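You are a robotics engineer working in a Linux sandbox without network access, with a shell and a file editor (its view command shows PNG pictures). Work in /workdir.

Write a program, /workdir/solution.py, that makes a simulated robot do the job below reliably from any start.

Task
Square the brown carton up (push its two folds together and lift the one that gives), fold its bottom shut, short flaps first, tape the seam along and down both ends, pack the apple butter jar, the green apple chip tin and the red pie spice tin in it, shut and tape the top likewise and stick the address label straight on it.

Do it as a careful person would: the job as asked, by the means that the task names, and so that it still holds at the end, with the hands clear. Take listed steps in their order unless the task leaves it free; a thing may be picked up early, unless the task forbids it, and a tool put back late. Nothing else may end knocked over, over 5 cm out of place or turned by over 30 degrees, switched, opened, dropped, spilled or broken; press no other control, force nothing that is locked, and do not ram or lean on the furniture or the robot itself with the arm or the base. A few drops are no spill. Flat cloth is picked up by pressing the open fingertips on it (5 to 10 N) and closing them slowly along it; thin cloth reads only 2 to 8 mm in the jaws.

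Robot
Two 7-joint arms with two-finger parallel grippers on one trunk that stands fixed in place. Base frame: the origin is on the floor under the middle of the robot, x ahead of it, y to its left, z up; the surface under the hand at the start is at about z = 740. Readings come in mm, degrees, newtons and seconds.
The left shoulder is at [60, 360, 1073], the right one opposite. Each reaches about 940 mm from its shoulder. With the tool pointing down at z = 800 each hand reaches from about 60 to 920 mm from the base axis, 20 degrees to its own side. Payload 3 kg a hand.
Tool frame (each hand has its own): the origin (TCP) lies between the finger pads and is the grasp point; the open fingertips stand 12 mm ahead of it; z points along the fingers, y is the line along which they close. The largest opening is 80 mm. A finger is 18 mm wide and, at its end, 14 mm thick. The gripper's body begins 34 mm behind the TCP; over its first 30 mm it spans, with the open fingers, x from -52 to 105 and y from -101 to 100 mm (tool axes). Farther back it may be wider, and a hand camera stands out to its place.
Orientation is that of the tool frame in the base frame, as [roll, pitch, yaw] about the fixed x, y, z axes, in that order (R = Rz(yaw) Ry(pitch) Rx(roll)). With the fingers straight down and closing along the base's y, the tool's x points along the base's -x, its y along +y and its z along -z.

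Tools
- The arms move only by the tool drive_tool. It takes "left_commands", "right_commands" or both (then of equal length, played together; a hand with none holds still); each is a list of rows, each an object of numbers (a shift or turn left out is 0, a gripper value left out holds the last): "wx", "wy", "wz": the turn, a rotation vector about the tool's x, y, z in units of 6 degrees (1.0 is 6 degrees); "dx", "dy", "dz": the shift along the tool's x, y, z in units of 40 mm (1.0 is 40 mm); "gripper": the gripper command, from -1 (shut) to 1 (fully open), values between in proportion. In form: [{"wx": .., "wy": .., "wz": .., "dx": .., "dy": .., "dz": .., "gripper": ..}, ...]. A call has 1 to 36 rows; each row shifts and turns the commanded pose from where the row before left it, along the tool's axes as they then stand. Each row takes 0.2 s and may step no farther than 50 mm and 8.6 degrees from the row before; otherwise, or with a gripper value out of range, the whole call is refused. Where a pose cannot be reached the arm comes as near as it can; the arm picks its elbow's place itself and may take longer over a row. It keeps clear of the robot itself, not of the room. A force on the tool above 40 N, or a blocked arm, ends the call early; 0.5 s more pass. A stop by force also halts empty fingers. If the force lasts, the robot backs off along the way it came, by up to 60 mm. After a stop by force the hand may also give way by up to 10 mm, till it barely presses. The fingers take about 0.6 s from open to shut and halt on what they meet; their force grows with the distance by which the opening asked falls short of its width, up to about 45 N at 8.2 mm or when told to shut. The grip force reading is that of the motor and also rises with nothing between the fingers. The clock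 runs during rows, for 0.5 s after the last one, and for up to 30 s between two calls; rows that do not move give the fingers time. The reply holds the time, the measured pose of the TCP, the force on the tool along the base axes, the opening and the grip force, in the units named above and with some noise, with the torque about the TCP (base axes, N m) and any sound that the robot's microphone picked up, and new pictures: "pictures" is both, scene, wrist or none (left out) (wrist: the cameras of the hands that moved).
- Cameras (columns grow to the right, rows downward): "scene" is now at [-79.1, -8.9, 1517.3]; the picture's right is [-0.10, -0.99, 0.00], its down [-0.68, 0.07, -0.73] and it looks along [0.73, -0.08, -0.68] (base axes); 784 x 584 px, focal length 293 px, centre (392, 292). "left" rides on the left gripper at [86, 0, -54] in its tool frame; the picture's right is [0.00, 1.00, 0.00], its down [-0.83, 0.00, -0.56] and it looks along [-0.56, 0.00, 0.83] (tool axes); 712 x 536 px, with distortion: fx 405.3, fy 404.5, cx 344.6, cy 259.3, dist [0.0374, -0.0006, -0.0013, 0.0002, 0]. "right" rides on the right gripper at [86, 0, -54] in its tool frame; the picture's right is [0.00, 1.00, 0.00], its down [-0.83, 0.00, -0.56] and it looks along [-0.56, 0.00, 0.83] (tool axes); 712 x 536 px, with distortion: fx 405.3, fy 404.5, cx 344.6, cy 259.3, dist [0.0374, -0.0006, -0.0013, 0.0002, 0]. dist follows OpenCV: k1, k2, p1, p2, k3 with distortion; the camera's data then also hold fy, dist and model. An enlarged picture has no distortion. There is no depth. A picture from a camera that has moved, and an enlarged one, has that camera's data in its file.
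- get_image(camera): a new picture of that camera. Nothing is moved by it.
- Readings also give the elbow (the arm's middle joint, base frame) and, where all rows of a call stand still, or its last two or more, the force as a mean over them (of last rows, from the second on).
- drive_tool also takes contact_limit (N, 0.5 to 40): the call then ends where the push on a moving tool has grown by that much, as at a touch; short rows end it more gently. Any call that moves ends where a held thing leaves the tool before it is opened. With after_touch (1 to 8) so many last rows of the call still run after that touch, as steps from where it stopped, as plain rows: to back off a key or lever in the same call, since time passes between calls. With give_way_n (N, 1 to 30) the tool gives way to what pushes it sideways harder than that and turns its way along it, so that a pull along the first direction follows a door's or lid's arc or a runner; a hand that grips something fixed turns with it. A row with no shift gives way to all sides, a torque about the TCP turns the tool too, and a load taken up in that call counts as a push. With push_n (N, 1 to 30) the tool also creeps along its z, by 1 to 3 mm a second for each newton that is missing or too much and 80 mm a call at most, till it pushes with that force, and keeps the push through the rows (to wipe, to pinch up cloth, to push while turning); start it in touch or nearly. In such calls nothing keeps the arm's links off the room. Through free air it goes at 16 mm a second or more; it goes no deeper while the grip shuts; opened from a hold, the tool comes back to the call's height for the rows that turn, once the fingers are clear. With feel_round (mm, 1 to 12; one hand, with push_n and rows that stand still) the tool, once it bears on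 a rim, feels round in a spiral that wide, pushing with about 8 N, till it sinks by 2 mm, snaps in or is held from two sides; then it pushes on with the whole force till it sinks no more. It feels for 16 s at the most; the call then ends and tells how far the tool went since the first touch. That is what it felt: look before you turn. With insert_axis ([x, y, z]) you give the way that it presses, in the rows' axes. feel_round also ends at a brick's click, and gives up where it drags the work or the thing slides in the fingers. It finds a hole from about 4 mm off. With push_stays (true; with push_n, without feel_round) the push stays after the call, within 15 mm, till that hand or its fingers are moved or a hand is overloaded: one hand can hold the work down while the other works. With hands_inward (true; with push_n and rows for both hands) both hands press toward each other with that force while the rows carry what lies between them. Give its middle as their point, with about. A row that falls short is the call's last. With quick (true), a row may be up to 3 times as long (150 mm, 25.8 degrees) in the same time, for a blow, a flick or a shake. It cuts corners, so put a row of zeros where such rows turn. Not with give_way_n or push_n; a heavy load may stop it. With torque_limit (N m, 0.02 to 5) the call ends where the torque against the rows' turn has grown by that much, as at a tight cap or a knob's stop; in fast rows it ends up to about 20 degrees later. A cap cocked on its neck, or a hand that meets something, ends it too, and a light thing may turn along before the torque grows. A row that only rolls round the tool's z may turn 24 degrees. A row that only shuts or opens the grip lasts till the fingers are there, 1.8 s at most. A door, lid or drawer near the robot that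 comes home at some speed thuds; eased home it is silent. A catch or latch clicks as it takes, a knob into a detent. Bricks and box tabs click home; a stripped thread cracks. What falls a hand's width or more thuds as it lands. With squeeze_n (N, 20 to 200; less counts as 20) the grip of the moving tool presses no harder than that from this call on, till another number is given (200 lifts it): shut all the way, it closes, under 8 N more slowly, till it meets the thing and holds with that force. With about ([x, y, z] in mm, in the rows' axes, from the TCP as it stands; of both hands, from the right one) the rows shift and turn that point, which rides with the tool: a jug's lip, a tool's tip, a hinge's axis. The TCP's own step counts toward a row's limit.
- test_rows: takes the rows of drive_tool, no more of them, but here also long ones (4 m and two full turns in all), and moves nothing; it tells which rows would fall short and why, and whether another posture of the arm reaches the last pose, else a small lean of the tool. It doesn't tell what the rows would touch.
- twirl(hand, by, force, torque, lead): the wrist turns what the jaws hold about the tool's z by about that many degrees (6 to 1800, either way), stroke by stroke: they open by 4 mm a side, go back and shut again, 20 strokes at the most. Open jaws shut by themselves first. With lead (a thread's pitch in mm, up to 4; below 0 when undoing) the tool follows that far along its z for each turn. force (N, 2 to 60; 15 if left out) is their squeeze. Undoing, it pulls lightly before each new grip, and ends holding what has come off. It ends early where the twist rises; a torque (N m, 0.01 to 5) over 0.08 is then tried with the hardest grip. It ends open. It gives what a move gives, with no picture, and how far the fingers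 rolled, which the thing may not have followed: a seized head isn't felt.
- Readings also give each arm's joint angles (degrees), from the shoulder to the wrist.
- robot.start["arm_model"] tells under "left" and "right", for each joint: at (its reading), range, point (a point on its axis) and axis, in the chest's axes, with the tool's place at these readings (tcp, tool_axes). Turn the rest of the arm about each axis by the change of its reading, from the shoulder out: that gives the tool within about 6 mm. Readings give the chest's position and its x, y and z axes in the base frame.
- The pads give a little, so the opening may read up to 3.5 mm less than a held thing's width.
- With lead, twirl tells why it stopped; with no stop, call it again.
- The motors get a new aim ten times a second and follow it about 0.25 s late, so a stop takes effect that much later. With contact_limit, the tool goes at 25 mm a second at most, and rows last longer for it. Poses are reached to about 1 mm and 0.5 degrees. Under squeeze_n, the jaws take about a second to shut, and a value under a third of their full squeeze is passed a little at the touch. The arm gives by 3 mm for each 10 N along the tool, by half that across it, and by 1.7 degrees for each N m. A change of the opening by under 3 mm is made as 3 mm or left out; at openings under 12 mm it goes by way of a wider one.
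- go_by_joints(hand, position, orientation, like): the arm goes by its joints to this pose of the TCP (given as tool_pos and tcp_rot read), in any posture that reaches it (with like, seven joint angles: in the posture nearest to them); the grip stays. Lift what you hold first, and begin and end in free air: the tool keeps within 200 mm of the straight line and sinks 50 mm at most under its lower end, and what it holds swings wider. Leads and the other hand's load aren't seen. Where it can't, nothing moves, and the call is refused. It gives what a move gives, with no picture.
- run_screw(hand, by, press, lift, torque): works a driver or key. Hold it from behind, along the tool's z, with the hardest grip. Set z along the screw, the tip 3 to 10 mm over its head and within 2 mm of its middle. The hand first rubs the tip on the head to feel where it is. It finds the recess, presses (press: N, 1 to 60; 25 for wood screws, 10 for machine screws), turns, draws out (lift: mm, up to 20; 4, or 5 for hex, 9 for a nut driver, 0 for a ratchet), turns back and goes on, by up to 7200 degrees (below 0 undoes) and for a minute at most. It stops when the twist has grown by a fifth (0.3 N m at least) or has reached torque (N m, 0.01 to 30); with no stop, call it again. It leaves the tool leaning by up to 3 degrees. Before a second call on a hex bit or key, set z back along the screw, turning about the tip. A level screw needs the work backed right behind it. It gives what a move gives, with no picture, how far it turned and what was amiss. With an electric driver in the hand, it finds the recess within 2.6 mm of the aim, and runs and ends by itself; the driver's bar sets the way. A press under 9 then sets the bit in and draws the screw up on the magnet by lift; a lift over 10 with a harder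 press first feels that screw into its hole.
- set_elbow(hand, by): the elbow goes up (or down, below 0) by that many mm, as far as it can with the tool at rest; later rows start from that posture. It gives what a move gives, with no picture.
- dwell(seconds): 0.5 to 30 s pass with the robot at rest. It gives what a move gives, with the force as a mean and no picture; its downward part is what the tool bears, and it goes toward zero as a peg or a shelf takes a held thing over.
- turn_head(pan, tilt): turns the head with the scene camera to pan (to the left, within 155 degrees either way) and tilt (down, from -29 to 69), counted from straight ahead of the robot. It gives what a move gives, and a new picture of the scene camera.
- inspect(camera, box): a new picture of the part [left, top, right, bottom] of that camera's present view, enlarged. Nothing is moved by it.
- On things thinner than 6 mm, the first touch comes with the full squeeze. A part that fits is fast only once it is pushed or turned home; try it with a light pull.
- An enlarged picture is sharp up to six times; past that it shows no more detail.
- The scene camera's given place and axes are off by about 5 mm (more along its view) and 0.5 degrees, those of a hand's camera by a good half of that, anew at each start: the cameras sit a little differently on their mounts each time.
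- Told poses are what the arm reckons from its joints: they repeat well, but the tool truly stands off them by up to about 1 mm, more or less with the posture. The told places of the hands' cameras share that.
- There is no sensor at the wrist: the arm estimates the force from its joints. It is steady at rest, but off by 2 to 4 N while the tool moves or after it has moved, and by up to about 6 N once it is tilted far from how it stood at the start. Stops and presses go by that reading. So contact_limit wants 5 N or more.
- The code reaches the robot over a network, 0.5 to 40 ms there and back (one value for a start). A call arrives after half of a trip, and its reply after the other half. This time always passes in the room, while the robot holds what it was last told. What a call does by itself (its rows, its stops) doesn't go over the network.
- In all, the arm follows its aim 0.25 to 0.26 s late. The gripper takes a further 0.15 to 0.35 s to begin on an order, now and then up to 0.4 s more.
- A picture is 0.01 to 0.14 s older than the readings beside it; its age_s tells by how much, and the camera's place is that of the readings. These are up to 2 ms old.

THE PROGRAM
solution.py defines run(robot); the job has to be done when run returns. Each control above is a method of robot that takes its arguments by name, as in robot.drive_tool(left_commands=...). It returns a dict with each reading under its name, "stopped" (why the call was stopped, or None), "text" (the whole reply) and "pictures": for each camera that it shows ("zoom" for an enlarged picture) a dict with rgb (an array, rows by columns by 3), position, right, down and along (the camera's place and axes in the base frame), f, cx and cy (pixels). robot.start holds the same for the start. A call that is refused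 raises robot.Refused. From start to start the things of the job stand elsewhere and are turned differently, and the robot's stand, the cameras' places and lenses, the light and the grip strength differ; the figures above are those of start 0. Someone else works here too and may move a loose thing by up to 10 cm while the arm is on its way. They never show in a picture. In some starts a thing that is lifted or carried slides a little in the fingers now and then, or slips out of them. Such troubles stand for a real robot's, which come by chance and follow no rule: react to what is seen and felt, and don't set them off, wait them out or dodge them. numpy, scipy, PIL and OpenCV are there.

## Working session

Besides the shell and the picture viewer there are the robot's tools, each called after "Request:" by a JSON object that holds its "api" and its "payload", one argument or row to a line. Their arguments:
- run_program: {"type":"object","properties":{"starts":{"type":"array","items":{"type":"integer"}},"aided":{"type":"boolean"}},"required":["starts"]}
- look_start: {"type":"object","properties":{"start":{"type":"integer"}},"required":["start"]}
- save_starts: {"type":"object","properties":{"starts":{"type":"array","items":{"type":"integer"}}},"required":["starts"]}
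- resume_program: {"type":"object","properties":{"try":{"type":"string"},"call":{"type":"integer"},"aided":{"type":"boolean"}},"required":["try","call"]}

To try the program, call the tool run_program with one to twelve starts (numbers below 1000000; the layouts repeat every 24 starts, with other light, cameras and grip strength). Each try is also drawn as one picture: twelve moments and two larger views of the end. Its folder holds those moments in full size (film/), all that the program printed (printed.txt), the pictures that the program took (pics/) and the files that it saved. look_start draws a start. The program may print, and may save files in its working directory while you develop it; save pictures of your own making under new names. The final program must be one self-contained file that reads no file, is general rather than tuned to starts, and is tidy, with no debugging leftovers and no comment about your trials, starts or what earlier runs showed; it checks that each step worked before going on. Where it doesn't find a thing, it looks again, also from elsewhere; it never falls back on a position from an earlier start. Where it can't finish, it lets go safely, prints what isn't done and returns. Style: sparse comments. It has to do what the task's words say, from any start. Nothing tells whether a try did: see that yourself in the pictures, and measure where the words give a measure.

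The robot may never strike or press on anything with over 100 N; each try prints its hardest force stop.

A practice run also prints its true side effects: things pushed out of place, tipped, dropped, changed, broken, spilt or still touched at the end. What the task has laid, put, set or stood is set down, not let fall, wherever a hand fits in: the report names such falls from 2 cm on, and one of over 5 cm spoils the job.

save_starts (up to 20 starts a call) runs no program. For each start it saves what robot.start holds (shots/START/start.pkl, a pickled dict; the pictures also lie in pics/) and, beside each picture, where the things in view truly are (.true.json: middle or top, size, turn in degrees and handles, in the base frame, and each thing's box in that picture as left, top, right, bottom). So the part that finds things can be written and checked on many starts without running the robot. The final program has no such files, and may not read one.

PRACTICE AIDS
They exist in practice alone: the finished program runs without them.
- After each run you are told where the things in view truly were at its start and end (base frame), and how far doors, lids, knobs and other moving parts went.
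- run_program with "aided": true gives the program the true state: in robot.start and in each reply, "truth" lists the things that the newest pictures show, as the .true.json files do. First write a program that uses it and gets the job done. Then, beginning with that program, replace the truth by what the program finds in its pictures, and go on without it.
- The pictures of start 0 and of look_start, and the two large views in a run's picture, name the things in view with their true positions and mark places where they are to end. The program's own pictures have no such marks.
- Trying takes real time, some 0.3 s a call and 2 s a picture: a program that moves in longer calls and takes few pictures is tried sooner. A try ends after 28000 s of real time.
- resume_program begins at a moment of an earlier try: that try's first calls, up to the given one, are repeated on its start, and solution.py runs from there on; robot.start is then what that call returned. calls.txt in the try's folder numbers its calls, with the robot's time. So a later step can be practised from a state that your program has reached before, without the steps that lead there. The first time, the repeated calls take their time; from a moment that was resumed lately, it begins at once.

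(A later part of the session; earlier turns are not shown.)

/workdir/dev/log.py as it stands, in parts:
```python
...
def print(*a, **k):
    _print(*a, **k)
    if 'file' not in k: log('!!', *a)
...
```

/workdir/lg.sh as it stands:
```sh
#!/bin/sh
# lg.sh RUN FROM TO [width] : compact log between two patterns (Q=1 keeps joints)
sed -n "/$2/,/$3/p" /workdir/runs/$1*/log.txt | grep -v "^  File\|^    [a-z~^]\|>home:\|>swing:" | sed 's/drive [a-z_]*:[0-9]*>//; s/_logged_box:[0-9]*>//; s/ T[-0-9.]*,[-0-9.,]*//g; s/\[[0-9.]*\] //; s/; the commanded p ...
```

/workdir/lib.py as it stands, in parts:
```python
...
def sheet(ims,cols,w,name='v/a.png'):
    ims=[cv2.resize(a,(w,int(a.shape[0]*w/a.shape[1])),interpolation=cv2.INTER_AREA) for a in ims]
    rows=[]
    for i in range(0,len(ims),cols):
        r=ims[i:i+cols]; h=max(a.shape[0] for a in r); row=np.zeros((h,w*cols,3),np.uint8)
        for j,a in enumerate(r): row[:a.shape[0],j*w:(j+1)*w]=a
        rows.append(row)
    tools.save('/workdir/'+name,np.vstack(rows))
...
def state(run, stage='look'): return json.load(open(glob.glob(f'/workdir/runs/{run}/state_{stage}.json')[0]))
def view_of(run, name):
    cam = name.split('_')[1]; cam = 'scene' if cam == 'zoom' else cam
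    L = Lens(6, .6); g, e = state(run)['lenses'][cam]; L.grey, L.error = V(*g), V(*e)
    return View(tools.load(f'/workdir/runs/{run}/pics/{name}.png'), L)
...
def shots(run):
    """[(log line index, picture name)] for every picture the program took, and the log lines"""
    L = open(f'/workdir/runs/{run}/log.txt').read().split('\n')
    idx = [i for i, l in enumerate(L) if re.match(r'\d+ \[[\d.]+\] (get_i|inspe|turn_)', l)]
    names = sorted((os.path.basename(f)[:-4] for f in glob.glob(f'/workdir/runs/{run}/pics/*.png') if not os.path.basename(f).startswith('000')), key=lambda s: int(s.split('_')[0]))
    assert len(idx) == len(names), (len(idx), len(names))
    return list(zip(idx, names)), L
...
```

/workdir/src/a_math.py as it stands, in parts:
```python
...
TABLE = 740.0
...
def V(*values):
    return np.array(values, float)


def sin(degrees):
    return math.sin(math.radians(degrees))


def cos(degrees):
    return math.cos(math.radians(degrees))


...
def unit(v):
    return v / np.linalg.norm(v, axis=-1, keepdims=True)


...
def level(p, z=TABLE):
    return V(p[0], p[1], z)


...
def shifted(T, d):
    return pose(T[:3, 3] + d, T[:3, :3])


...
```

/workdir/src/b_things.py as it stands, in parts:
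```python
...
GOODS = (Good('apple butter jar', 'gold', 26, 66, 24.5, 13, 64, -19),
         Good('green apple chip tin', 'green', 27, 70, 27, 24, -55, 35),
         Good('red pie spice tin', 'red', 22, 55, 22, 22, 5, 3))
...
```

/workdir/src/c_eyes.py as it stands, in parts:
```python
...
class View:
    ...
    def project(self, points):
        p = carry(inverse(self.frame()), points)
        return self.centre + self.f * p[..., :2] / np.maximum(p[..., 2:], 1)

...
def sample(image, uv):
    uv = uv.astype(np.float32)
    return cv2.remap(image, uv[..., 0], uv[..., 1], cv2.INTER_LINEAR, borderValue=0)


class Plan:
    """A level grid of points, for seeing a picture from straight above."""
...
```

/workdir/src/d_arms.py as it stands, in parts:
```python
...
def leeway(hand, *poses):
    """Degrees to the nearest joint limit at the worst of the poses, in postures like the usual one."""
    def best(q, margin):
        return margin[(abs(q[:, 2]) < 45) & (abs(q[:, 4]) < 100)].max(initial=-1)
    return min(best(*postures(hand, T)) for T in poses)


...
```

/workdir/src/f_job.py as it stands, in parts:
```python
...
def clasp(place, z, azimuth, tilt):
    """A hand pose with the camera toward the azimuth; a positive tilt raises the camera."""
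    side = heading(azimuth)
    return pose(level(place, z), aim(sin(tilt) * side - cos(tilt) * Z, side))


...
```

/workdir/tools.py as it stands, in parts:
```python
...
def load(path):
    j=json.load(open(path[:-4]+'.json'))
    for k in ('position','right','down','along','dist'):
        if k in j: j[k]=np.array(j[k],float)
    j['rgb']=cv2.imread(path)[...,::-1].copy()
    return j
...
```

View /workdir/v/a.png

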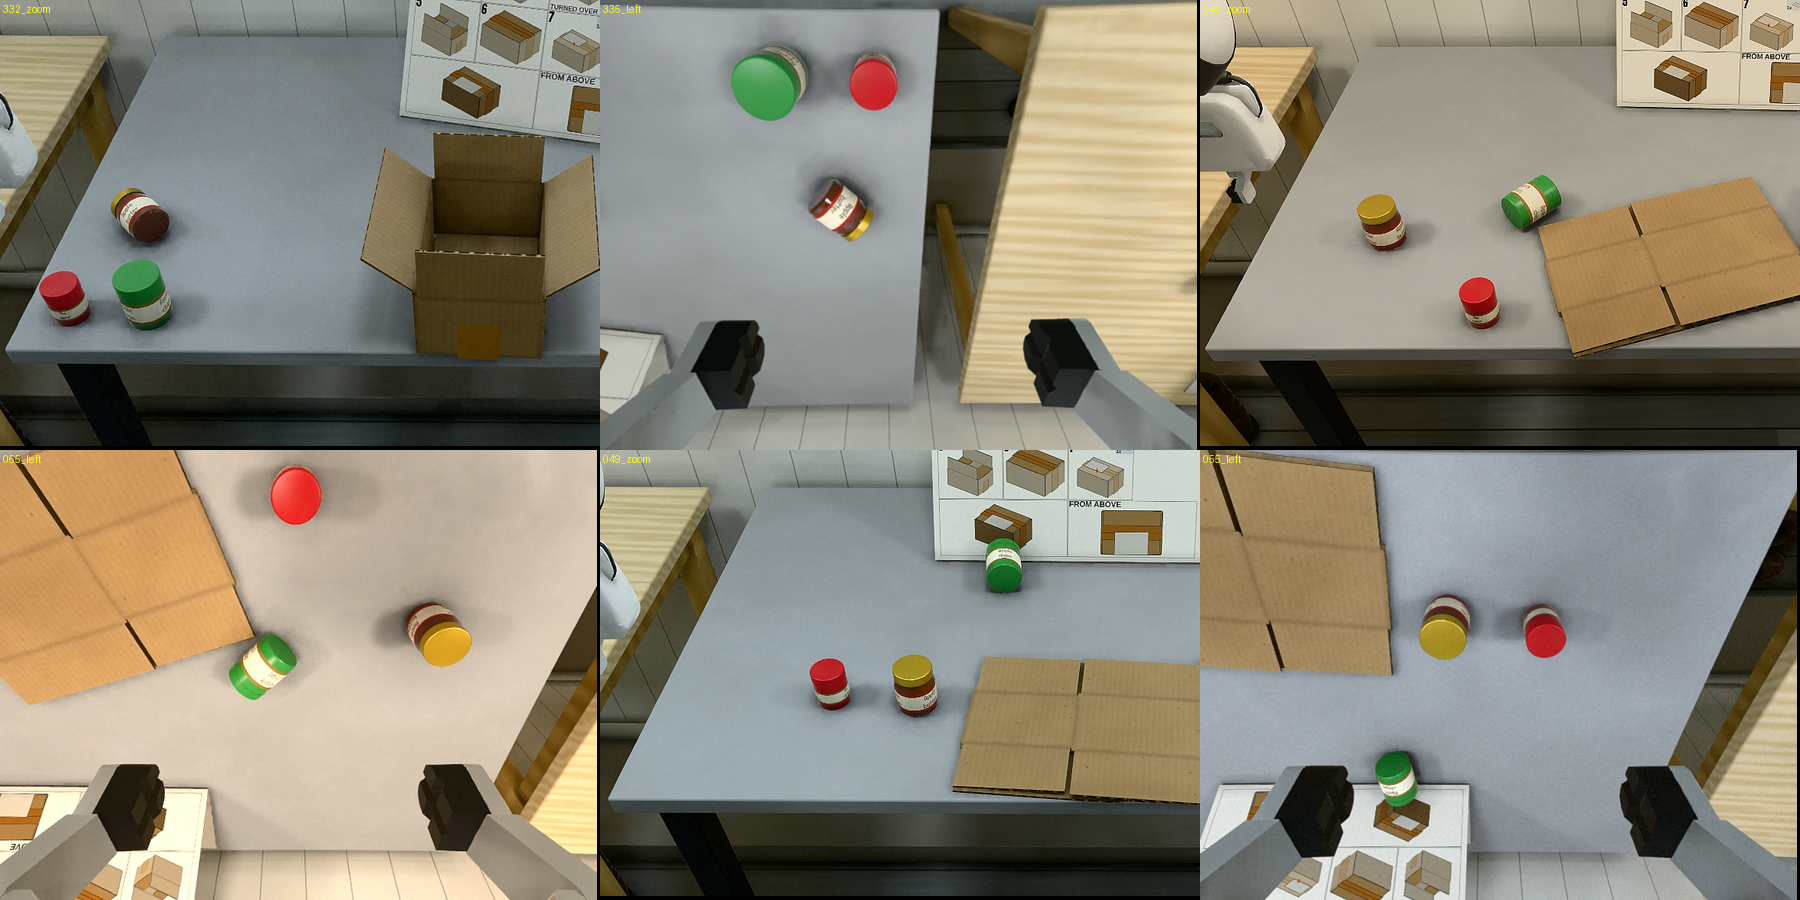

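```bash
cd /workdir && cat > t12.py <<'E'
from lib import *
ims=[]
for run,name in (('061_start4','335_left'),('061_start10','055_left')):
    v=view_of(run,name)
    T=json.load(open(f'runs/{run}/pics/{name}.json'))
    print({k:T[k] for k in T if k not in('rgb',)}.keys())
    c = (760,441) if 'start4' in run else (743,215)
    plan=Plan((c[0]-60,c[0]+60),(c[1]-60,c[1]+60),TABLE+50,0.25)
    im=sample(v.rgb,v.project(plan.points))
    ims.append(np.clip(im,0,255).astype(np.uint8))
# upright ones seen from the side
v=view_of('061_start10','049_zoom'); st=state('061_start10')
print(st['goods'])
for g in GOODS:
    p=V(*st['goods'][g.name])
    if g.colour=='green':
        v2=view_of('061_start4','332_zoom'); p=V(*state('061_start4','spread')['goods'][g.name])
    else: v2=v
    toward=unit(level(v2.told[:3,3]-level(p),0)); side=np.cross(Z,toward)
    pts=np.array([[level(p,TABLE+z)+g.radius*(cos(a)*toward+sin(a)*side) for a in np.linspace(-80,80,480)] for z in np.arange(90,-30,-.25)])
    im=np.clip(sample(v2.rgb,v2.project(pts)),0,255).astype(np.uint8)
    for z in range(0,81,10): cv2.line(im,(0,int((90-z)*4)),(40,int((90-z)*4)),(0,255,255),1); cv2.putText(im,str(z),(42,int((90-z)*4)+4),0,.4,(0,255,255))
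    ims.append(im)
sheet(ims,5,360)
E
python3 t12.py
```

```text
dict_keys(['position', 'right', 'down', 'along', 'f', 'cx', 'cy', 'fy', 'dist', 'model', 'age_s'])
dict_keys(['position', 'right', 'down', 'along', 'f', 'cx', 'cy', 'fy', 'dist', 'model', 'age_s'])
{'apple butter jar': [693.4944123057845, 416.28708586398943], 'green apple chip tin': [683.3867295472913, 278.3121622624183], 'red pie spice tin': [548.5483871839836, 253.44374714995064]}
```

View /workdir/v/a.png

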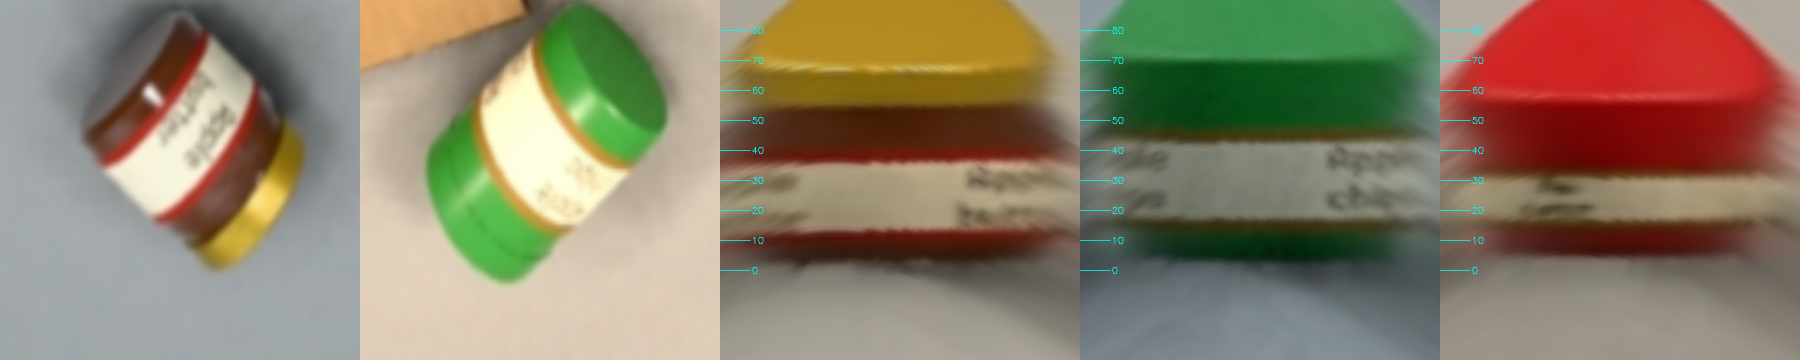

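```bash
cd /workdir && cat > t12.py <<'E'
from lib import *
def lw(T): return leeway('left',T,shifted(T,100*Z))
print('az      ',' '.join(f'{a:3d}' for a in range(0,360,20)))
for tilt,z in ((50,766),(-30,766),(0,766),(-40,790),(60,790)):
    print('tilt',tilt)
    for p in ((500,400),(560,520),(620,300),(680,430),(760,440),(743,215),(850,300),(600,150)):
        print(p,' '.join(f'{lw(clasp(p,z,a,tilt)):3.0f}' for a in range(0,360,20)))
E
python3 t12.py
```

```text
az         0  20  40  60  80 100 120 140 160 180 200 220 240 260 280 300 320 340
tilt 50
(500, 400)  -1  -1  -1  -1  30  40  50  58  58  57  57  59  54  45  35  -1   4  -1
(560, 520)  -1  -1  -1  13  40  49  59  54  49  46  45  46  50  55  58  47  38   0
(620, 300)  -1  -1  -1  48  58  53  47  42  38  37  40  45  51  56  52  44   1  -1
(680, 430)  -1  -1  12  53  54  49  42  32  -0  -1  -1  16  36  45  51  56  -1   2
(760, 440)  -1   3  44  48  44  36   5  -1  -1  -1  -1  -1  -1  23  39  46  46  12
(743, 215)   1  19  50  46  38  17  -1  -1  -1  -1  -1  -1  25  40  47  46  13  -1
(850, 300)  12  38  37  32  -1  -1  -1  -1  -1  -1  -1  -1  -1  -1  21  35  37  17
(600, 150)  -1   3  49  58  53  46  40  33  29  34  41  47  53  58  49   9  -1  -1
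tilt -30
(500, 400)  39  48  45  42  36  30  26  17   3  -1  -1   9  -1  -1  -1   3  15  27
(560, 520)  33  45  54  60  57  51  44  40  36   9   5  11  16  13   4  -1   6  21
(620, 300)  48  52  57  60  58  51  46  43  12  10  17  28  19  10   1   9  21  36
(680, 430)  36  42  46  49  53  57  59  56  47  17  19  41  43  28  13   1  12  24
(760, 440)  -1  -1  -1  26  40  45  49  51  49  43  40  41  44  37  19   4   0  -1
(743, 215)  -1   8  29  40  46  50  52  49  41  41  40  45  37  22   7   3  -1  -1
(850, 300)  -1  -1  -1  -1  -1  25  36  39  39  39  39  38  32  14  -1  -1  -1  -1
(600, 150)  50  54  57  60  55  50  47  15  12  17  39  25  16   4   6  18  33  45
tilt 0
(500, 400)  25  25  25  25  25  25  25  25  25  25  25  25  25  25  25  10  -1   9
(560, 520)  27  42  42  42  42  42  42  42  42  42  42  42  42  42  42  34  13   9
(620, 300)  51  51  51  51  51  51  51  51  51  51  51  51  51  51  34  13  15  36
(680, 430)  45  57  59  59  59  59  59  59  59  59  59  59  59  57  46  28   7  24
(760, 440)  41  47  48  48  48  48  48  48  48  48  48  48  48  48  43  25   4  21
(743, 215)  48  49  49  49  49  49  49  49  49  49  49  49  49  43  28   7  21  41
(850, 300)  14  14  14  14  14  14  14  14  14  14  14  14  14  14  14   7   3  14
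(600, 150)  55  54  54  55  54  54  55  54  54  55  54  54  54  37  19  12  30  51
tilt -40
(500, 400)  39  48  52  48  40  32  25   1  -1  -1  -1   3  -1  -1  -1   3  15  27
(560, 520)  33  45  52  57  61  54  45  38  14  -1  -1   1  -1  -1  -1  -1   9  21
(620, 300)  45  49  54  59  60  50  44  14  -0  -1   8   1  -1   1  -1   9  21  36
(680, 430)  27  29  39  46  52  57  60  51  15   4   7  13  10  13   7  -1   9  21
(760, 440)  -1  -1  -1  -1  36  46  51  54  35  14  17  35  34  25  13   1  -1  -1
(743, 215)  -1  -1   8  37  46  52  54  48  14  15  35  34  25  13   1  -1  -1  -1
(850, 300)  -1  -1  -1  -1  -1  27  39  42  41  37  40  37  30  13  -1  -1  -1  -1
(600, 150)  46  51  55  60  56  48  39   4  -1   6   1   1   4  -1   6  18  30  41
tilt 60
(500, 400)  -1  -1  -1  -1  31  43  54  58  54  53  53  56  60  49  37  -1  -1  -1
(560, 520)  -1  -1  -1   2  39  50  57  51  45  40  38  41  46  52  58  47  37  -1
(620, 300)  -1  -1  -1  48  58  51  44  36  21  18  30  41  48  55  52  -1  -1  -1
(680, 430)  -1  -1   6  49  55  48  38  15  -1  -1  -1  -1  27  42  51  57  -1  -1
(760, 440)  -1  -1   0  51  44  34  -1  -1  -1  -1  -1  -1  -1  12  38  46  51   5
(743, 215)  -1  13  46  46  36  -1  -1  -1  -1  -1  -1  -1  13  39  47  51   6  -1
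(850, 300)   0  17  37  33  -1  -1  -1  -1  -1  -1  -1  -1  -1  -1  21  37  40   7
(600, 150)  -1   8  48  58  51  43  32  10  -1  13  35  44  52  58  47   5  -1  -1
```

```bash
cd /workdir && Q=1 ./lg.sh 061_start1/ '== fold1 done' 'FAILED\|== tape1' 210 | grep -n 'right\||r' | tail -42 | cut -c1-215; grep -n 'put_gun_down\|_put' runs/061_start1/calls.txt | head -3
```

```text
sed: can't read /workdir/runs/061_start1/*/log.txt: No such file or directory
```

```bash
cd /workdir && grep -n '==\|!!' runs/061_start1/log.txt | cut -c1-150; sed -n '/== fold2 done/,/FAILED/p' runs/061_start1/log.txt | grep '|r\|get_i' | sed 's/drive [a-z_]*:[0-9]*>//; s/ T[-0-9.]*,[-0-9.,]*//g; s/; the commanded.*//' | sed -n 5,45p | cut -c1-190
```

```text
19:== look done, call 18, t=24 box [ 730.7 -110.7  -90.1]
58:== room done, call 56, t=85 box [ 730.7 -110.7  -90.1]
89:== square done, call 85, t=183 box [649.1 -37.5 -90.3]
103:== stand done, call 96, t=210 box [642.7 -13.3  -2.9]
159:== fold1 done, call 141, t=327 box [650.   -4.7  -4.3]
210:!! Trying again: stopped in row 14 (right hand): the held thing left the tool; the commanded pose is now the measured one
222:== tape1 done, call 196, t=450 box [651.4  -4.8  -4.2]
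250:== tip done, call 217, t=493 box [678.5 101.7  -5.6]
274:== upright done, call 235, t=529 box [647.8 -14.3  -3.1]
286:== spread done, call 243, t=550 box [647.  -14.9  -3.1]
304:== jar done, call 258, t=577 box [647.1 -14.7  -3.1]
323:== green done, call 274, t=607 box [647.7 -14.8  -3.1]
335:!! Trying again: stopped in row 7 (left hand): the held thing left the tool; the commanded pose is now the measured one
359:== red done, call 304, t=659 box [647.8 -14.7  -3.1]
368:== erect done, call 310, t=674 box [648.1 -16.   -3.1]
424:== fold2 done, call 355, t=795 box [651.1 -16.8  -2.3]
439:!! Trying again: the tape gun is not to be seen
450:!! Trying again: the tape gun is not to be seen
461:!! Trying again: the tape gun is not to be seen
478:!! Trying again: the tape gun is not to be seen
490:!! Trying again: the tape gun is not to be seen
501:!! Trying again: the tape gun is not to be seen
518:!! Trying again: the tape gun is not to be seen
529:!! Trying again: the tape gun is not to be seen
540:!! FAILED tape2 at call 456: Trouble('the tape gun is not to be seen')
365 [806.8] get_i search:750>look_over:712 back T=40.1 front B=90.0 front T=37.2 left B=89.7 left T=85.6 left wall=89.9 right T=85.7 right wall=89.9 [648.0, -89.0, 792.0] 178.0 90
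366 [809.3] look_over:711 |r p616.3,0.5,1065.3 F-1.0,-1.5,-0.8 o79.9 g0 q25,21,10,92,-4,68,35 
367 [809.3] get_i search:750>look_over:712 back B=90.0 back T=40.1 front B=90.0 front T=37.2 left B=89.7 left T=85.6 left wall=89.9 right T=85.7 right wall=89.9 [648.0, -89.0, 792.0] 178.0 9
368 [811.3] let_go:673 |r p616.3,0.5,1126.0 F0.4,-1.2,-1.5 o79.9 g0 q25,20,10,84,-4,76,35 
369 [814.6] home:657 |r p448.1,-450.1,1049.0 F0.1,-0.7,-0.1 o79.9 g0 q3,-26,-16,147,-8,58,-7 
372 [817.7] look_over:711 |r p615.7,-500.4,1066.5 F1.0,0.4,-1.4 o79.9 g0 q4,5,-19,114,2,62,-15 
373 [817.7] get_i search:750>look_over:712  [648.0, -89.0, 792.0] 178.0 90
374 [820.3] look_over:711 |r p615.9,-250.0,1065.7 F-1.5,-2.3,-1.4 o79.9 g0 q17,4,-6,115,0,61,11 
375 [820.3] get_i search:750>look_over:712 back T=40.1 front B=90.0 front T=37.2 left B=89.7 left T=85.6 left wall=89.9 right T=85.7 right wall=89.9 [648.0, -89.0, 792.0] 178.0 90
376 [822.8] look_over:711 |r p616.6,-0.6,1065.5 F1.7,-2.2,-0.7 o79.9 g0 q29,20,4,92,-2,68,34 
377 [822.8] get_i search:750>look_over:712 back B=90.0 back T=40.1 front B=90.0 front T=37.2 left B=89.7 left T=85.6 left wall=89.9 right T=85.7 right wall=89.9 [648.0, -89.0, 792.0] 178.0 9
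378 [824.8] let_go:673 |r p616.7,-0.6,1125.8 F1.0,-1.5,-3.0 o79.9 g0 q29,19,4,85,-2,76,34 
379 [828.3] home:657 |r p449.3,-449.8,1051.1 F0.7,1.2,0.0 o79.9 g0 q8,-26,-20,147,-10,58,-4 
382 [830.7] look_over:711 |r p616.7,-499.6,1064.3 F-1.1,-0.9,-0.7 o79.9 g0 q10,5,-24,113,2,62,-16 
383 [830.7] get_i search:750>look_over:712  [648.0, -89.0, 792.0] 178.0 90
384 [833.2] look_over:711 |r p616.6,-249.6,1065.8 F-1.0,0.1,-0.5 o79.9 g0 q22,4,-11,115,1,62,10 
385 [833.2] get_i search:750>look_over:712 back T=40.1 front B=90.0 front T=37.2 left B=89.7 left T=85.6 left wall=89.9 right T=85.7 right wall=89.9 [648.0, -89.0, 792.0] 178.0 90
386 [835.8] look_over:711 |r p615.2,0.0,1066.9 F-0.4,-0.5,-1.3 o79.9 g0 q37,20,-5,92,2,68,32 
387 [835.8] get_i search:750>look_over:712 back B=90.0 back T=40.1 front B=90.0 front T=37.2 left B=89.7 left T=85.6 left wall=89.9 right T=85.7 right wall=89.9 [648.0, -89.0, 792.0] 178.0 9
388 [837.8] let_go:673 |r p615.6,-0.6,1127.4 F0.2,-1.5,-1.4 o79.9 g0 q37,19,-5,85,2,76,32 
389 [841.2] home:657 |r p448.6,-449.8,1049.1 F-0.8,-0.5,-0.3 o79.9 g0 q15,-27,-27,147,-14,59,-2 
392 [844.8] get_i locate_box:812>look_over:712 back B=90.0 back T=40.1 front B=90.0 front T=37.2 left T=85.6 left wall=89.9 right T=85.7 right wall=89.9 [648.0, -89.0, 792.0] 178.0 90
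396 [850.5] look_over:711 |r p617.0,-499.9,1066.4 F-1.0,-1.0,-0.8 o79.9 g0 q17,5,-32,114,3,62,-16 
397 [850.5] get_i search:750>look_over:712  [648.0, -89.0, 792.0] 178.0 90
398 [853.1] look_over:711 |r p617.1,-249.8,1066.2 F-0.4,-1.8,-0.2 o79.9 g0 q29,4,-18,115,1,61,10 
399 [853.1] get_i search:750>look_over:712 back T=40.1 front B=90.0 front T=37.2 left B=89.7 left T=85.6 left wall=89.9 right T=85.7 right wall=89.9 [648.0, -89.0, 792.0] 178.0 90
400 [855.7] look_over:711 |r p617.0,0.1,1066.1 F0.4,-3.1,0.3 o79.9 g0 q43,21,-12,92,4,68,30 
401 [855.7] get_i search:750>look_over:712 back B=90.0 back T=40.1 front B=90.0 front T=37.2 left B=89.7 left T=85.6 left wall=89.9 right T=85.7 right wall=89.9 [648.0, -89.0, 792.0] 178.0 9
402 [857.7] let_go:673 |r p616.8,-0.8,1126.6 F2.2,-0.9,-1.0 o79.9 g0 q43,19,-12,85,4,76,31 
403 [861.2] home:657 |r p449.8,-450.0,1050.5 F-0.2,-0.5,-0.4 o79.9 g0 q22,-29,-33,146,-18,60,2 
404 [862.9] go_by home:660>swing:639 |r p449.9,-449.9,1050.3 F1.1,-1.2,1.1 o79.9 g0 q-12,-24,-0,147,-0,58,-13 
407 [865.3] look_over:711 |r p616.4,-501.0,1065.6 F0.3,-1.2,-0.8 o79.9 g0 q-12,5,-2,114,-0,62,-14 
408 [865.3] get_i search:750>look_over:712  [648.0, -89.0, 792.0] 178.0 90
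409 [867.9] look_over:711 |r p616.6,-250.9,1065.9 F-0.4,-1.1,-0.8 o79.9 g0 q1,4,10,115,-1,61,12 
410 [867.9] get_i search:750>look_over:712 back T=40.1 front B=90.0 front T=37.2 left B=89.7 left T=85.6 left wall=89.9 right T=85.7 right wall=89.9 [648.0, -89.0, 792.0] 178.0 90
411 [870.4] look_over:711 |r p617.3,-1.0,1065.1 F-1.0,-1.5,-0.7 o79.9 g0 q17,21,18,92,-7,68,38 
412 [870.4] get_i search:750>look_over:712 back B=90.0 back T=40.1 front B=90.0 front T=37.2 left B=89.7 left T=85.6 left wall=89.9 right T=85.7 right wall=89.9 [648.0, -89.0, 792.0] 178.0 9
413 [872.4] let_go:673 |r p617.4,-1.0,1124.7 F0.6,-0.8,-2.3 o79.9 g0 q18,20,18,85,-7,76,37 
414 [875.9] home:657 |r p450.6,-450.4,1050.1 F0.7,0.8,0.6 o79.9 g0 q-6,-24,-7,147,-3,58,-10 
417 [878.2] look_over:711 |r p616.5,-500.1,1065.4 F-1.7,-0.6,-0.2 o79.9 g0 q-5,5,-9,113,1,62,-15 
418 [878.2] get_i search:750>look_over:712  [648.0, -89.0, 792.0] 178.0 90
```

```bash
cd /workdir && sed -n '166,214p' runs/061_start1/log.txt | grep '|r\|get_i' | sed 's/drive [a-z_]*:[0-9]*>//; s/ T[-0-9.]*,[-0-9.,]*//g; s/; the commanded.*//; s/ back.*//' | cut -c1-170; cat > t12.py <<'E'
from lib import *
ims=[]
for run in ('061_start1','061_start7','061_start5'):
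    S,L=shots(run)
    got=[n for i,n in S if 'put_gun_down' in L[i] or 'hold_flaps' in L[i]][:2]
    print(run,got)
    ims+=[tools.load(f'/workdir/runs/{run}/pics/{n}.png')['rgb'] for n in got]
sheet([np.asarray(a,np.uint8) for a in ims],2,560)
E
python3 t12.py
```

```text
147 [336.9] locate_gun:1243 |r p720.4,-557.0,882.2 F-0.1,0.7,-0.7 o50.2 g0 q2,35,-21,103,32,35,-49 
148 [336.9] get_i take_gun:1287>locate_gun:1244  [644.0, -76.0, 861.0] -4.0 90
149 [338.6] grip_gun:1256 |r p738.1,-552.2,814.4 F-0.4,-0.6,0.3 o46.2 g0 q5,50,-25,88,26,48,-40 
150 [340.7] grip_gun:1257 |r p738.8,-551.7,781.8 F-2.1,-1.5,2.3 o46.2 g0 q4,53,-24,86,26,46,-40 
151 [342.2] grip_gun:1259 |r p738.7,-551.6,781.8 F-1.8,-1.2,1.7 o21.9 g24 q3,53,-24,86,26,46,-40 
152 [343.8] slide_gun:1268 |r p738.3,-567.4,781.6 F-0.7,1.6,0.9 o21.9 g24 q2,54,-24,85,26,47,-41 
153 [344.9] slide_gun:1269 |r p738.3,-567.4,781.7 F0.9,0.0,-0.4 o50.0 g0 q2,54,-24,85,26,47,-41 
154 [346.0] slide_gun:1270 |r p738.2,-567.3,826.5 F1.5,-0.9,-0.2 o50.0 g0 q3,49,-25,86,24,50,-40 
155 [349.4] home:657 |r p451.0,-451.2,1050.3 F0.1,-2.4,-1.3 o50.0 g0 q17,-28,-29,146,-15,59,-1 
157 [352.3] locate_gun:1243 |r p719.5,-572.0,882.4 F1.0,-2.3,0.9 o50.0 g0 q4,36,-25,102,35,36,-52 
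158 [352.3] get_i take_gun:1293>locate_gun:1244  [644.0, -76.0, 861.0] -4.0 90
159 [353.5] grip_gun:1256 |r p745.9,-566.2,815.3 F1.2,-0.8,-0.6 o45.9 g0 q2,47,-22,94,39,34,-52 
160 [356.4] grip_gun:1257 |r p745.4,-566.4,763.0 F1.5,-1.6,1.2 o45.9 g0 q-0,53,-19,92,41,30,-54 
161 [357.7] grip_gun:1259 |r p745.2,-566.2,763.0 F0.1,-1.1,2.1 o21.9 g24 q-0,53,-19,92,41,30,-54 
162 [360.2] take_gun:1295 |r p744.9,-566.5,882.5 F0.7,-3.0,-4.8 o21.9 g25 q5,40,-26,96,35,40,-49 
163 [360.2] get_i tape_seam:1478>hold_flaps:1847  [644.0, -76.0, 861.0] -4.0 90
166 [374.5] run_tape:1401 |r p703.1,-203.8,1159.7 F-2.1,-4.4,-7.5 o21.9 g24 q19,19,-26,100,85,89,63 
167 [377.6] run_tape:1403 |r p811.0,-12.0,1137.7 F-1.8,-1.9,-5.1 o21.9 g24 q24,45,-18,64,94,74,72 
168 [379.5] run_tape:1404 |r p800.8,-10.8,1045.1 F-2.0,-5.9,-6.5 o21.9 g25 q26,48,-18,71,97,74,62 
169 [381.5] bear:1388 |r p782.3,-10.1,1046.0 F1.6,-5.1,-4.3 o21.9 g24 q27,43,-18,78,97,73,58 
170 [382.6] bear:1388 |r p779.4,-9.8,1045.8 F4.1,-4.3,-5.1 o22.1 g24 q27,43,-18,79,98,72,58 heard: rip
171 [386.3] roll:1398 |r p781.7,-9.7,1112.3 F-2.1,-5.1,-7.4 o21.9 g24 q27,39,-18,76,94,73,66 heard: rip
172 [388.0] run_tape:1408 |r p792.1,-10.8,1107.0 F-2.2,-2.8,-4.6 o21.9 g24 q25,43,-17,70,94,76,76 
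173 [389.6] bear:1388 |r p792.4,-10.7,1099.5 F-1.0,-4.1,3.5 o21.9 g24 q24,44,-17,70,94,76,75 heard: rip
174 [392.3] roll:1398 |r p747.6,-7.4,1087.3 F-0.1,-5.0,1.4 o21.9 g24 q28,37,-18,83,94,77,80 heard: rip, rip
178 [408.0] roll:1398 |r p598.9,4.4,1093.9 F-4.5,-4.4,-2.3 o22.1 g24 q34,11,-14,118,96,65,60 heard: rip, rip, rip, rip
179 [414.5] run_tape:1418 |r p369.6,23.0,993.6 F-1.0,-4.7,-2.8 o22.4 g24 q42,-6,-0,158,144,62,-56 
180 [416.0] bear:1388 |r p378.4,22.6,993.8 F-10.2,-5.4,-5.8 o22.4 g24 q41,-4,-1,157,142,63,-56 heard: rip
181 [418.6] roll:1398 |r p378.0,23.0,952.0 F-5.6,-4.3,-3.5 o22.4 g24 q40,3,-1,156,144,69,-61 heard: rip
182 [420.7] run_tape:1423 |r p417.6,19.5,1000.0 F-2.8,-4.5,-5.8 o22.7 g24 q39,-3,-2,151,134,58,-32 
183 [422.1] run_tape:1423 |r p442.3,17.7,1018.2 F-7.2,-4.5,-5.5 o23.0 g24 q38,-3,-3,147,127,55,-17 heard: snap
184 [423.0] run_tape:1426 |r p414.6,19.2,1018.1 F-0.4,-5.1,-5.7 o23.0 g24 q39,-6,-2,151,131,55,-20 
185 [424.7] leave_seam:1436 |r p414.8,19.4,1107.9 F-3.4,-4.4,-6.1 o23.0 g24 q45,-18,-5,148,124,44,-7 
187 [432.1] leave_seam:1440 |r p623.6,2.9,1171.3 F-1.7,-5.4,-5.8 o22.1 g24 q35,9,-15,111,91,64,64 
188 [432.1] get_i tape_seam:1483>put_gun_down:1844
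189 [435.6] put_gun_down:1310 |r p689.0,-241.3,1124.8 F-2.2,-3.4,-1.8 o0.0 g19 q18,23,-29,93,69,95,45 STOP stopped in row 14 (right hand): the held thing left the tool
190 [437.5] let_go:673 |r p694.7,-294.2,1152.6 F-2.2,-3.2,-2.4 o0.0 g19 q13,25,-30,87,68,102,46 
191 [440.6] home:657 |r p449.8,-448.9,1050.0 F0.9,0.5,-1.1 o0.0 g19 q17,-28,-28,147,-15,59,-1 
061_start1 ['194_right', '223_right']
061_start7 ['187_right', '217_right']
061_start5 ['242_right', '270_right']
```

View /workdir/v/a.png

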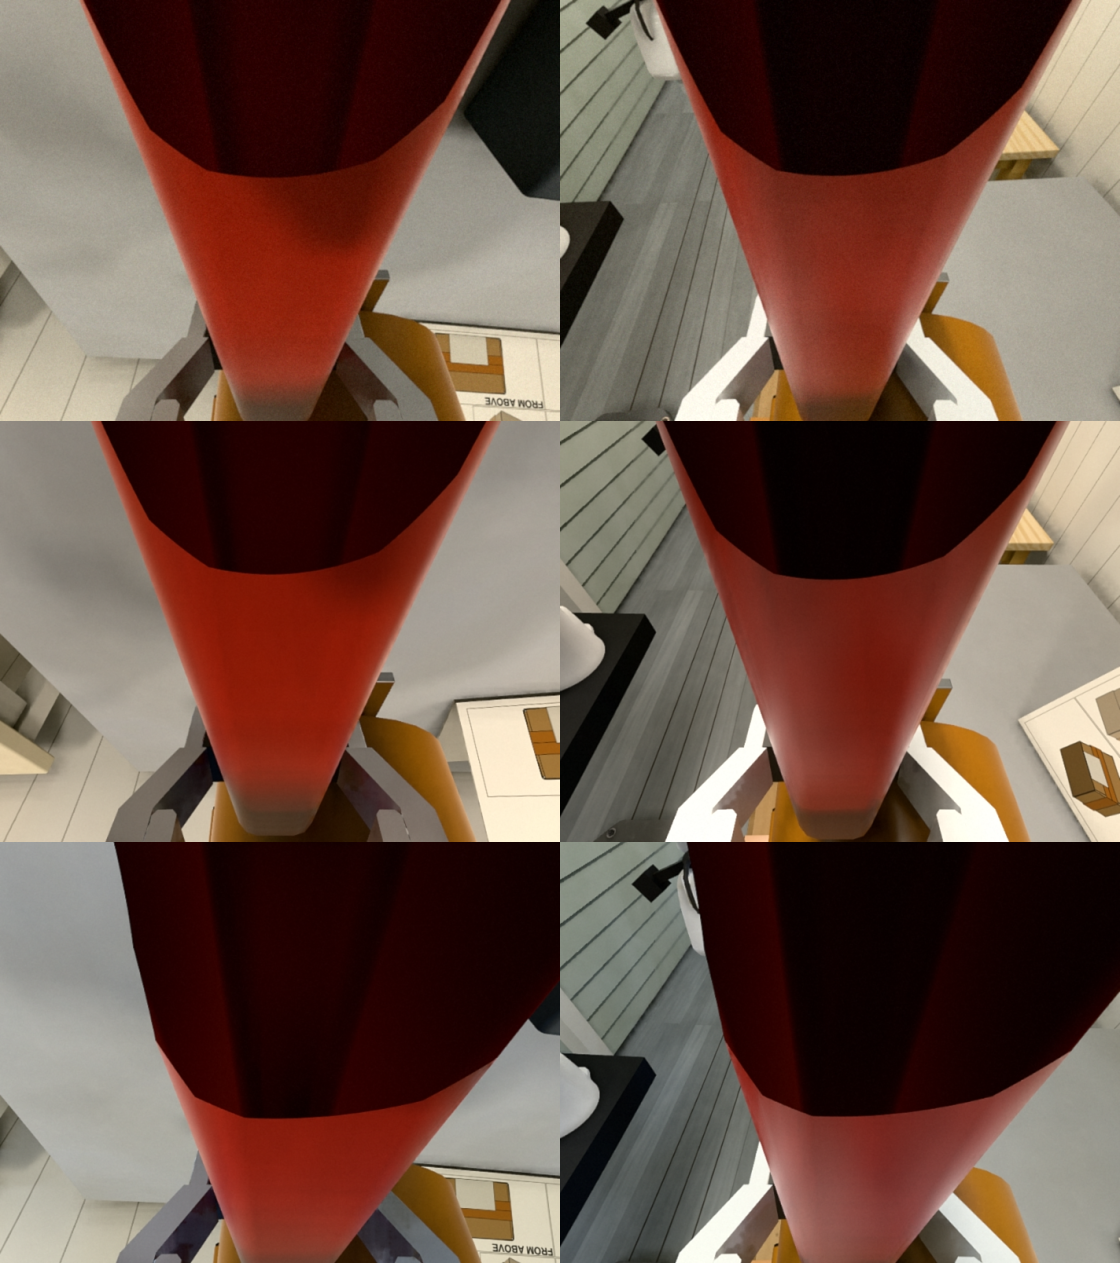

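```bash
cd /workdir && grep -H 'left the tool' runs/05[5-9]*/log.txt runs/06*/log.txt | grep -v '!!\|Trouble' | sed 's/runs.//; s/.log.txt//; s/drive //; s/; the comm.*//; s/ T[-0-9.]*,[-0-9.,]*//g; s/STOP stopped in//; s/: the held.*//' | cut -c1-200; for r in 057_start7 059_start7; do echo $r; grep -B7 'left the tool' runs/$r/log.txt | grep '|r' | sed 's/drive [a-z_]*:[0-9]*>//; s/ T[-0-9.]*,[-0-9.,]*//g; s/; the commanded.*//; s/ back.*//' | cut -c1-170; done
```

```text
056_start1:41 [56.4] make_room:927>put_one_aside:914 |l p717.4,99.5,858.7 F0.4,0.3,-0.7 o26.5 g0 q18,42,4,88,-4,49,24  row 4 (left hand)
056_start7:255 [574.7] tape_seam:1421>put_gun_down:1278 |r p625.7,-38.7,1163.5 F-2.5,0.5,-0.6 o0.0 g15 q-11,13,29,103,61,70,69  row 3 (right hand)
056_start8:42 [65.9] make_room:927>put_one_aside:914 |l p707.6,394.2,868.2 F0.0,-0.6,1.4 o0.0 g0 q17,34,-22,104,17,45,19  row 13 (left hand)
056_start8:230 [511.1] tape_seam:1421>put_gun_down:1278 |r p871.3,-473.5,800.2 F0.8,-0.4,4.0 o0.0 g30 q-9,63,1,64,-1,35,-1  row 12 (right hand)
056_start9:41 [52.0] make_room:927>put_one_aside:914 |l p364.2,160.4,868.8 F-2.6,-1.0,1.0 o2.3 g0 q22,-6,12,163,4,23,32  row 5 (left hand)
057_start7:199 [426.6] exp:1797 |r p746.3,-358.2,977.3 F0.0,0.1,1.3 o0.0 g16 q13,23,-14,108,9,33,-4  row 24 (right hand)
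059_start7:193 [430.3] put_gun_down:1831>put_gun_down:1305 |r p686.2,-380.8,933.8 F-0.5,0.5,0.4 o0.0 g16 q21,20,-23,120,15,29,-11  row 33 (right hand)
061_start1:189 [435.6] put_gun_down:1844>put_gun_down:1310 |r p689.0,-241.3,1124.8 F-2.2,-3.4,-1.8 o0.0 g19 q18,23,-29,93,69,95,45  row 14 (right hand)
061_start1:284 [622.0] pack_good:1617>lower_into_box:1630 |l p705.6,377.7,944.7 F-0.2,-0.2,0.2 o0.0 g19 q-5,26,4,101,-2,56,-0  row 7 (left hand)
061_start10:27 [34.1] make_room:940>put_one_aside:927 |l p676.4,285.5,884.3 F0.6,-0.5,0.0 o0.0 g5 q-6,27,14,111,-9,43,12  row 5 (left hand)
061_start12:35 [47.4] make_room:940>put_one_aside:927 |l p807.7,-3.0,873.7 F-1.2,-0.2,-1.4 o0.0 g35 q16,62,18,57,-23,49,21  row 4 (left hand)
061_start12:73 [113.9] make_room:940>put_one_aside:927 |l p514.6,136.2,880.2 F-1.4,0.3,-0.7 o0.0 g34 q12,12,14,136,-5,33,30  row 5 (left hand)
061_start4:253 [568.1] pack_good:1617>lower_into_box:1630 |l p706.9,390.4,962.0 F-0.8,1.6,0.4 o0.0 g24 q-0,19,-5,113,26,38,-69  row 7 (left hand)
061_start6:291 [637.2] pack_good:1617>lower_into_box:1630 |l p705.4,450.1,893.7 F-0.5,-1.0,0.3 o9.7 g0 q-9,25,1,119,7,18,-14  row 4 (left hand)
061_start8:27 [36.8] make_room:940>put_one_aside:927 |l p872.0,161.4,883.9 F1.1,-0.1,1.0 o36.0 g0 q1,55,14,81,-19,4,3  row 7 (left hand)
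057_start7
192 [410.7] drive exp:1792 |r p425.9,9.0,1035.1 F-4.1,1.3,-5.4 o23.0 g20 q25,-8,9,148,117,54,0 
193 [412.0] drive exp:1792 |r p437.6,9.4,1040.3 F-3.4,1.4,-2.7 o23.0 g20 q24,-7,8,146,113,54,6 heard: snap
194 [413.3] drive exp:1794 |r p416.3,9.3,1039.4 F-2.0,1.1,-4.0 o23.0 g20 q25,-10,9,149,115,54,6 
195 [415.2] leave_seam:1381 |r p415.6,9.1,1132.5 F-3.0,1.1,-4.9 o23.0 g20 q28,-20,7,147,106,49,22 
197 [421.3] leave_seam:1385 |r p605.0,14.3,1182.7 F-3.6,1.8,-5.8 o22.1 g20 q21,8,0,108,82,67,73 
199 [426.6] drive exp:1797 |r p746.3,-358.2,977.3 F0.0,0.1,1.3 o0.0 g16 q13,23,-14,108,9,33,-4 STOP stopped in row 24 (right hand): the held thing left the tool
059_start7
186 [411.3] run_tape:1407 |r p433.1,18.6,1030.7 F-6.5,0.9,-0.6 o23.7 g20 q32,-4,0,146,116,58,-1 
187 [412.4] run_tape:1407 |r p444.1,19.5,1038.1 F-7.2,0.9,-1.6 o23.7 g20 q32,-3,-0,144,113,58,5 
188 [414.3] run_tape:1410 |r p412.6,18.3,1037.2 F-3.0,-1.2,-4.6 o23.7 g20 q33,-7,1,149,116,57,3 
189 [416.2] leave_seam:1420 |r p412.5,18.3,1130.6 F-2.0,1.6,-4.6 o23.7 g20 q38,-19,-2,147,108,50,18 
191 [423.4] leave_seam:1424 |r p588.7,23.1,1173.1 F-2.9,2.1,-3.9 o22.1 g20 q31,7,-9,113,89,66,63 heard: snap
193 [430.3] put_gun_down:1305 |r p686.2,-380.8,933.8 F-0.5,0.5,0.4 o0.0 g16 q21,20,-23,120,15,29,-11 STOP stopped in row 33 (right hand): the held thing left the tool
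```

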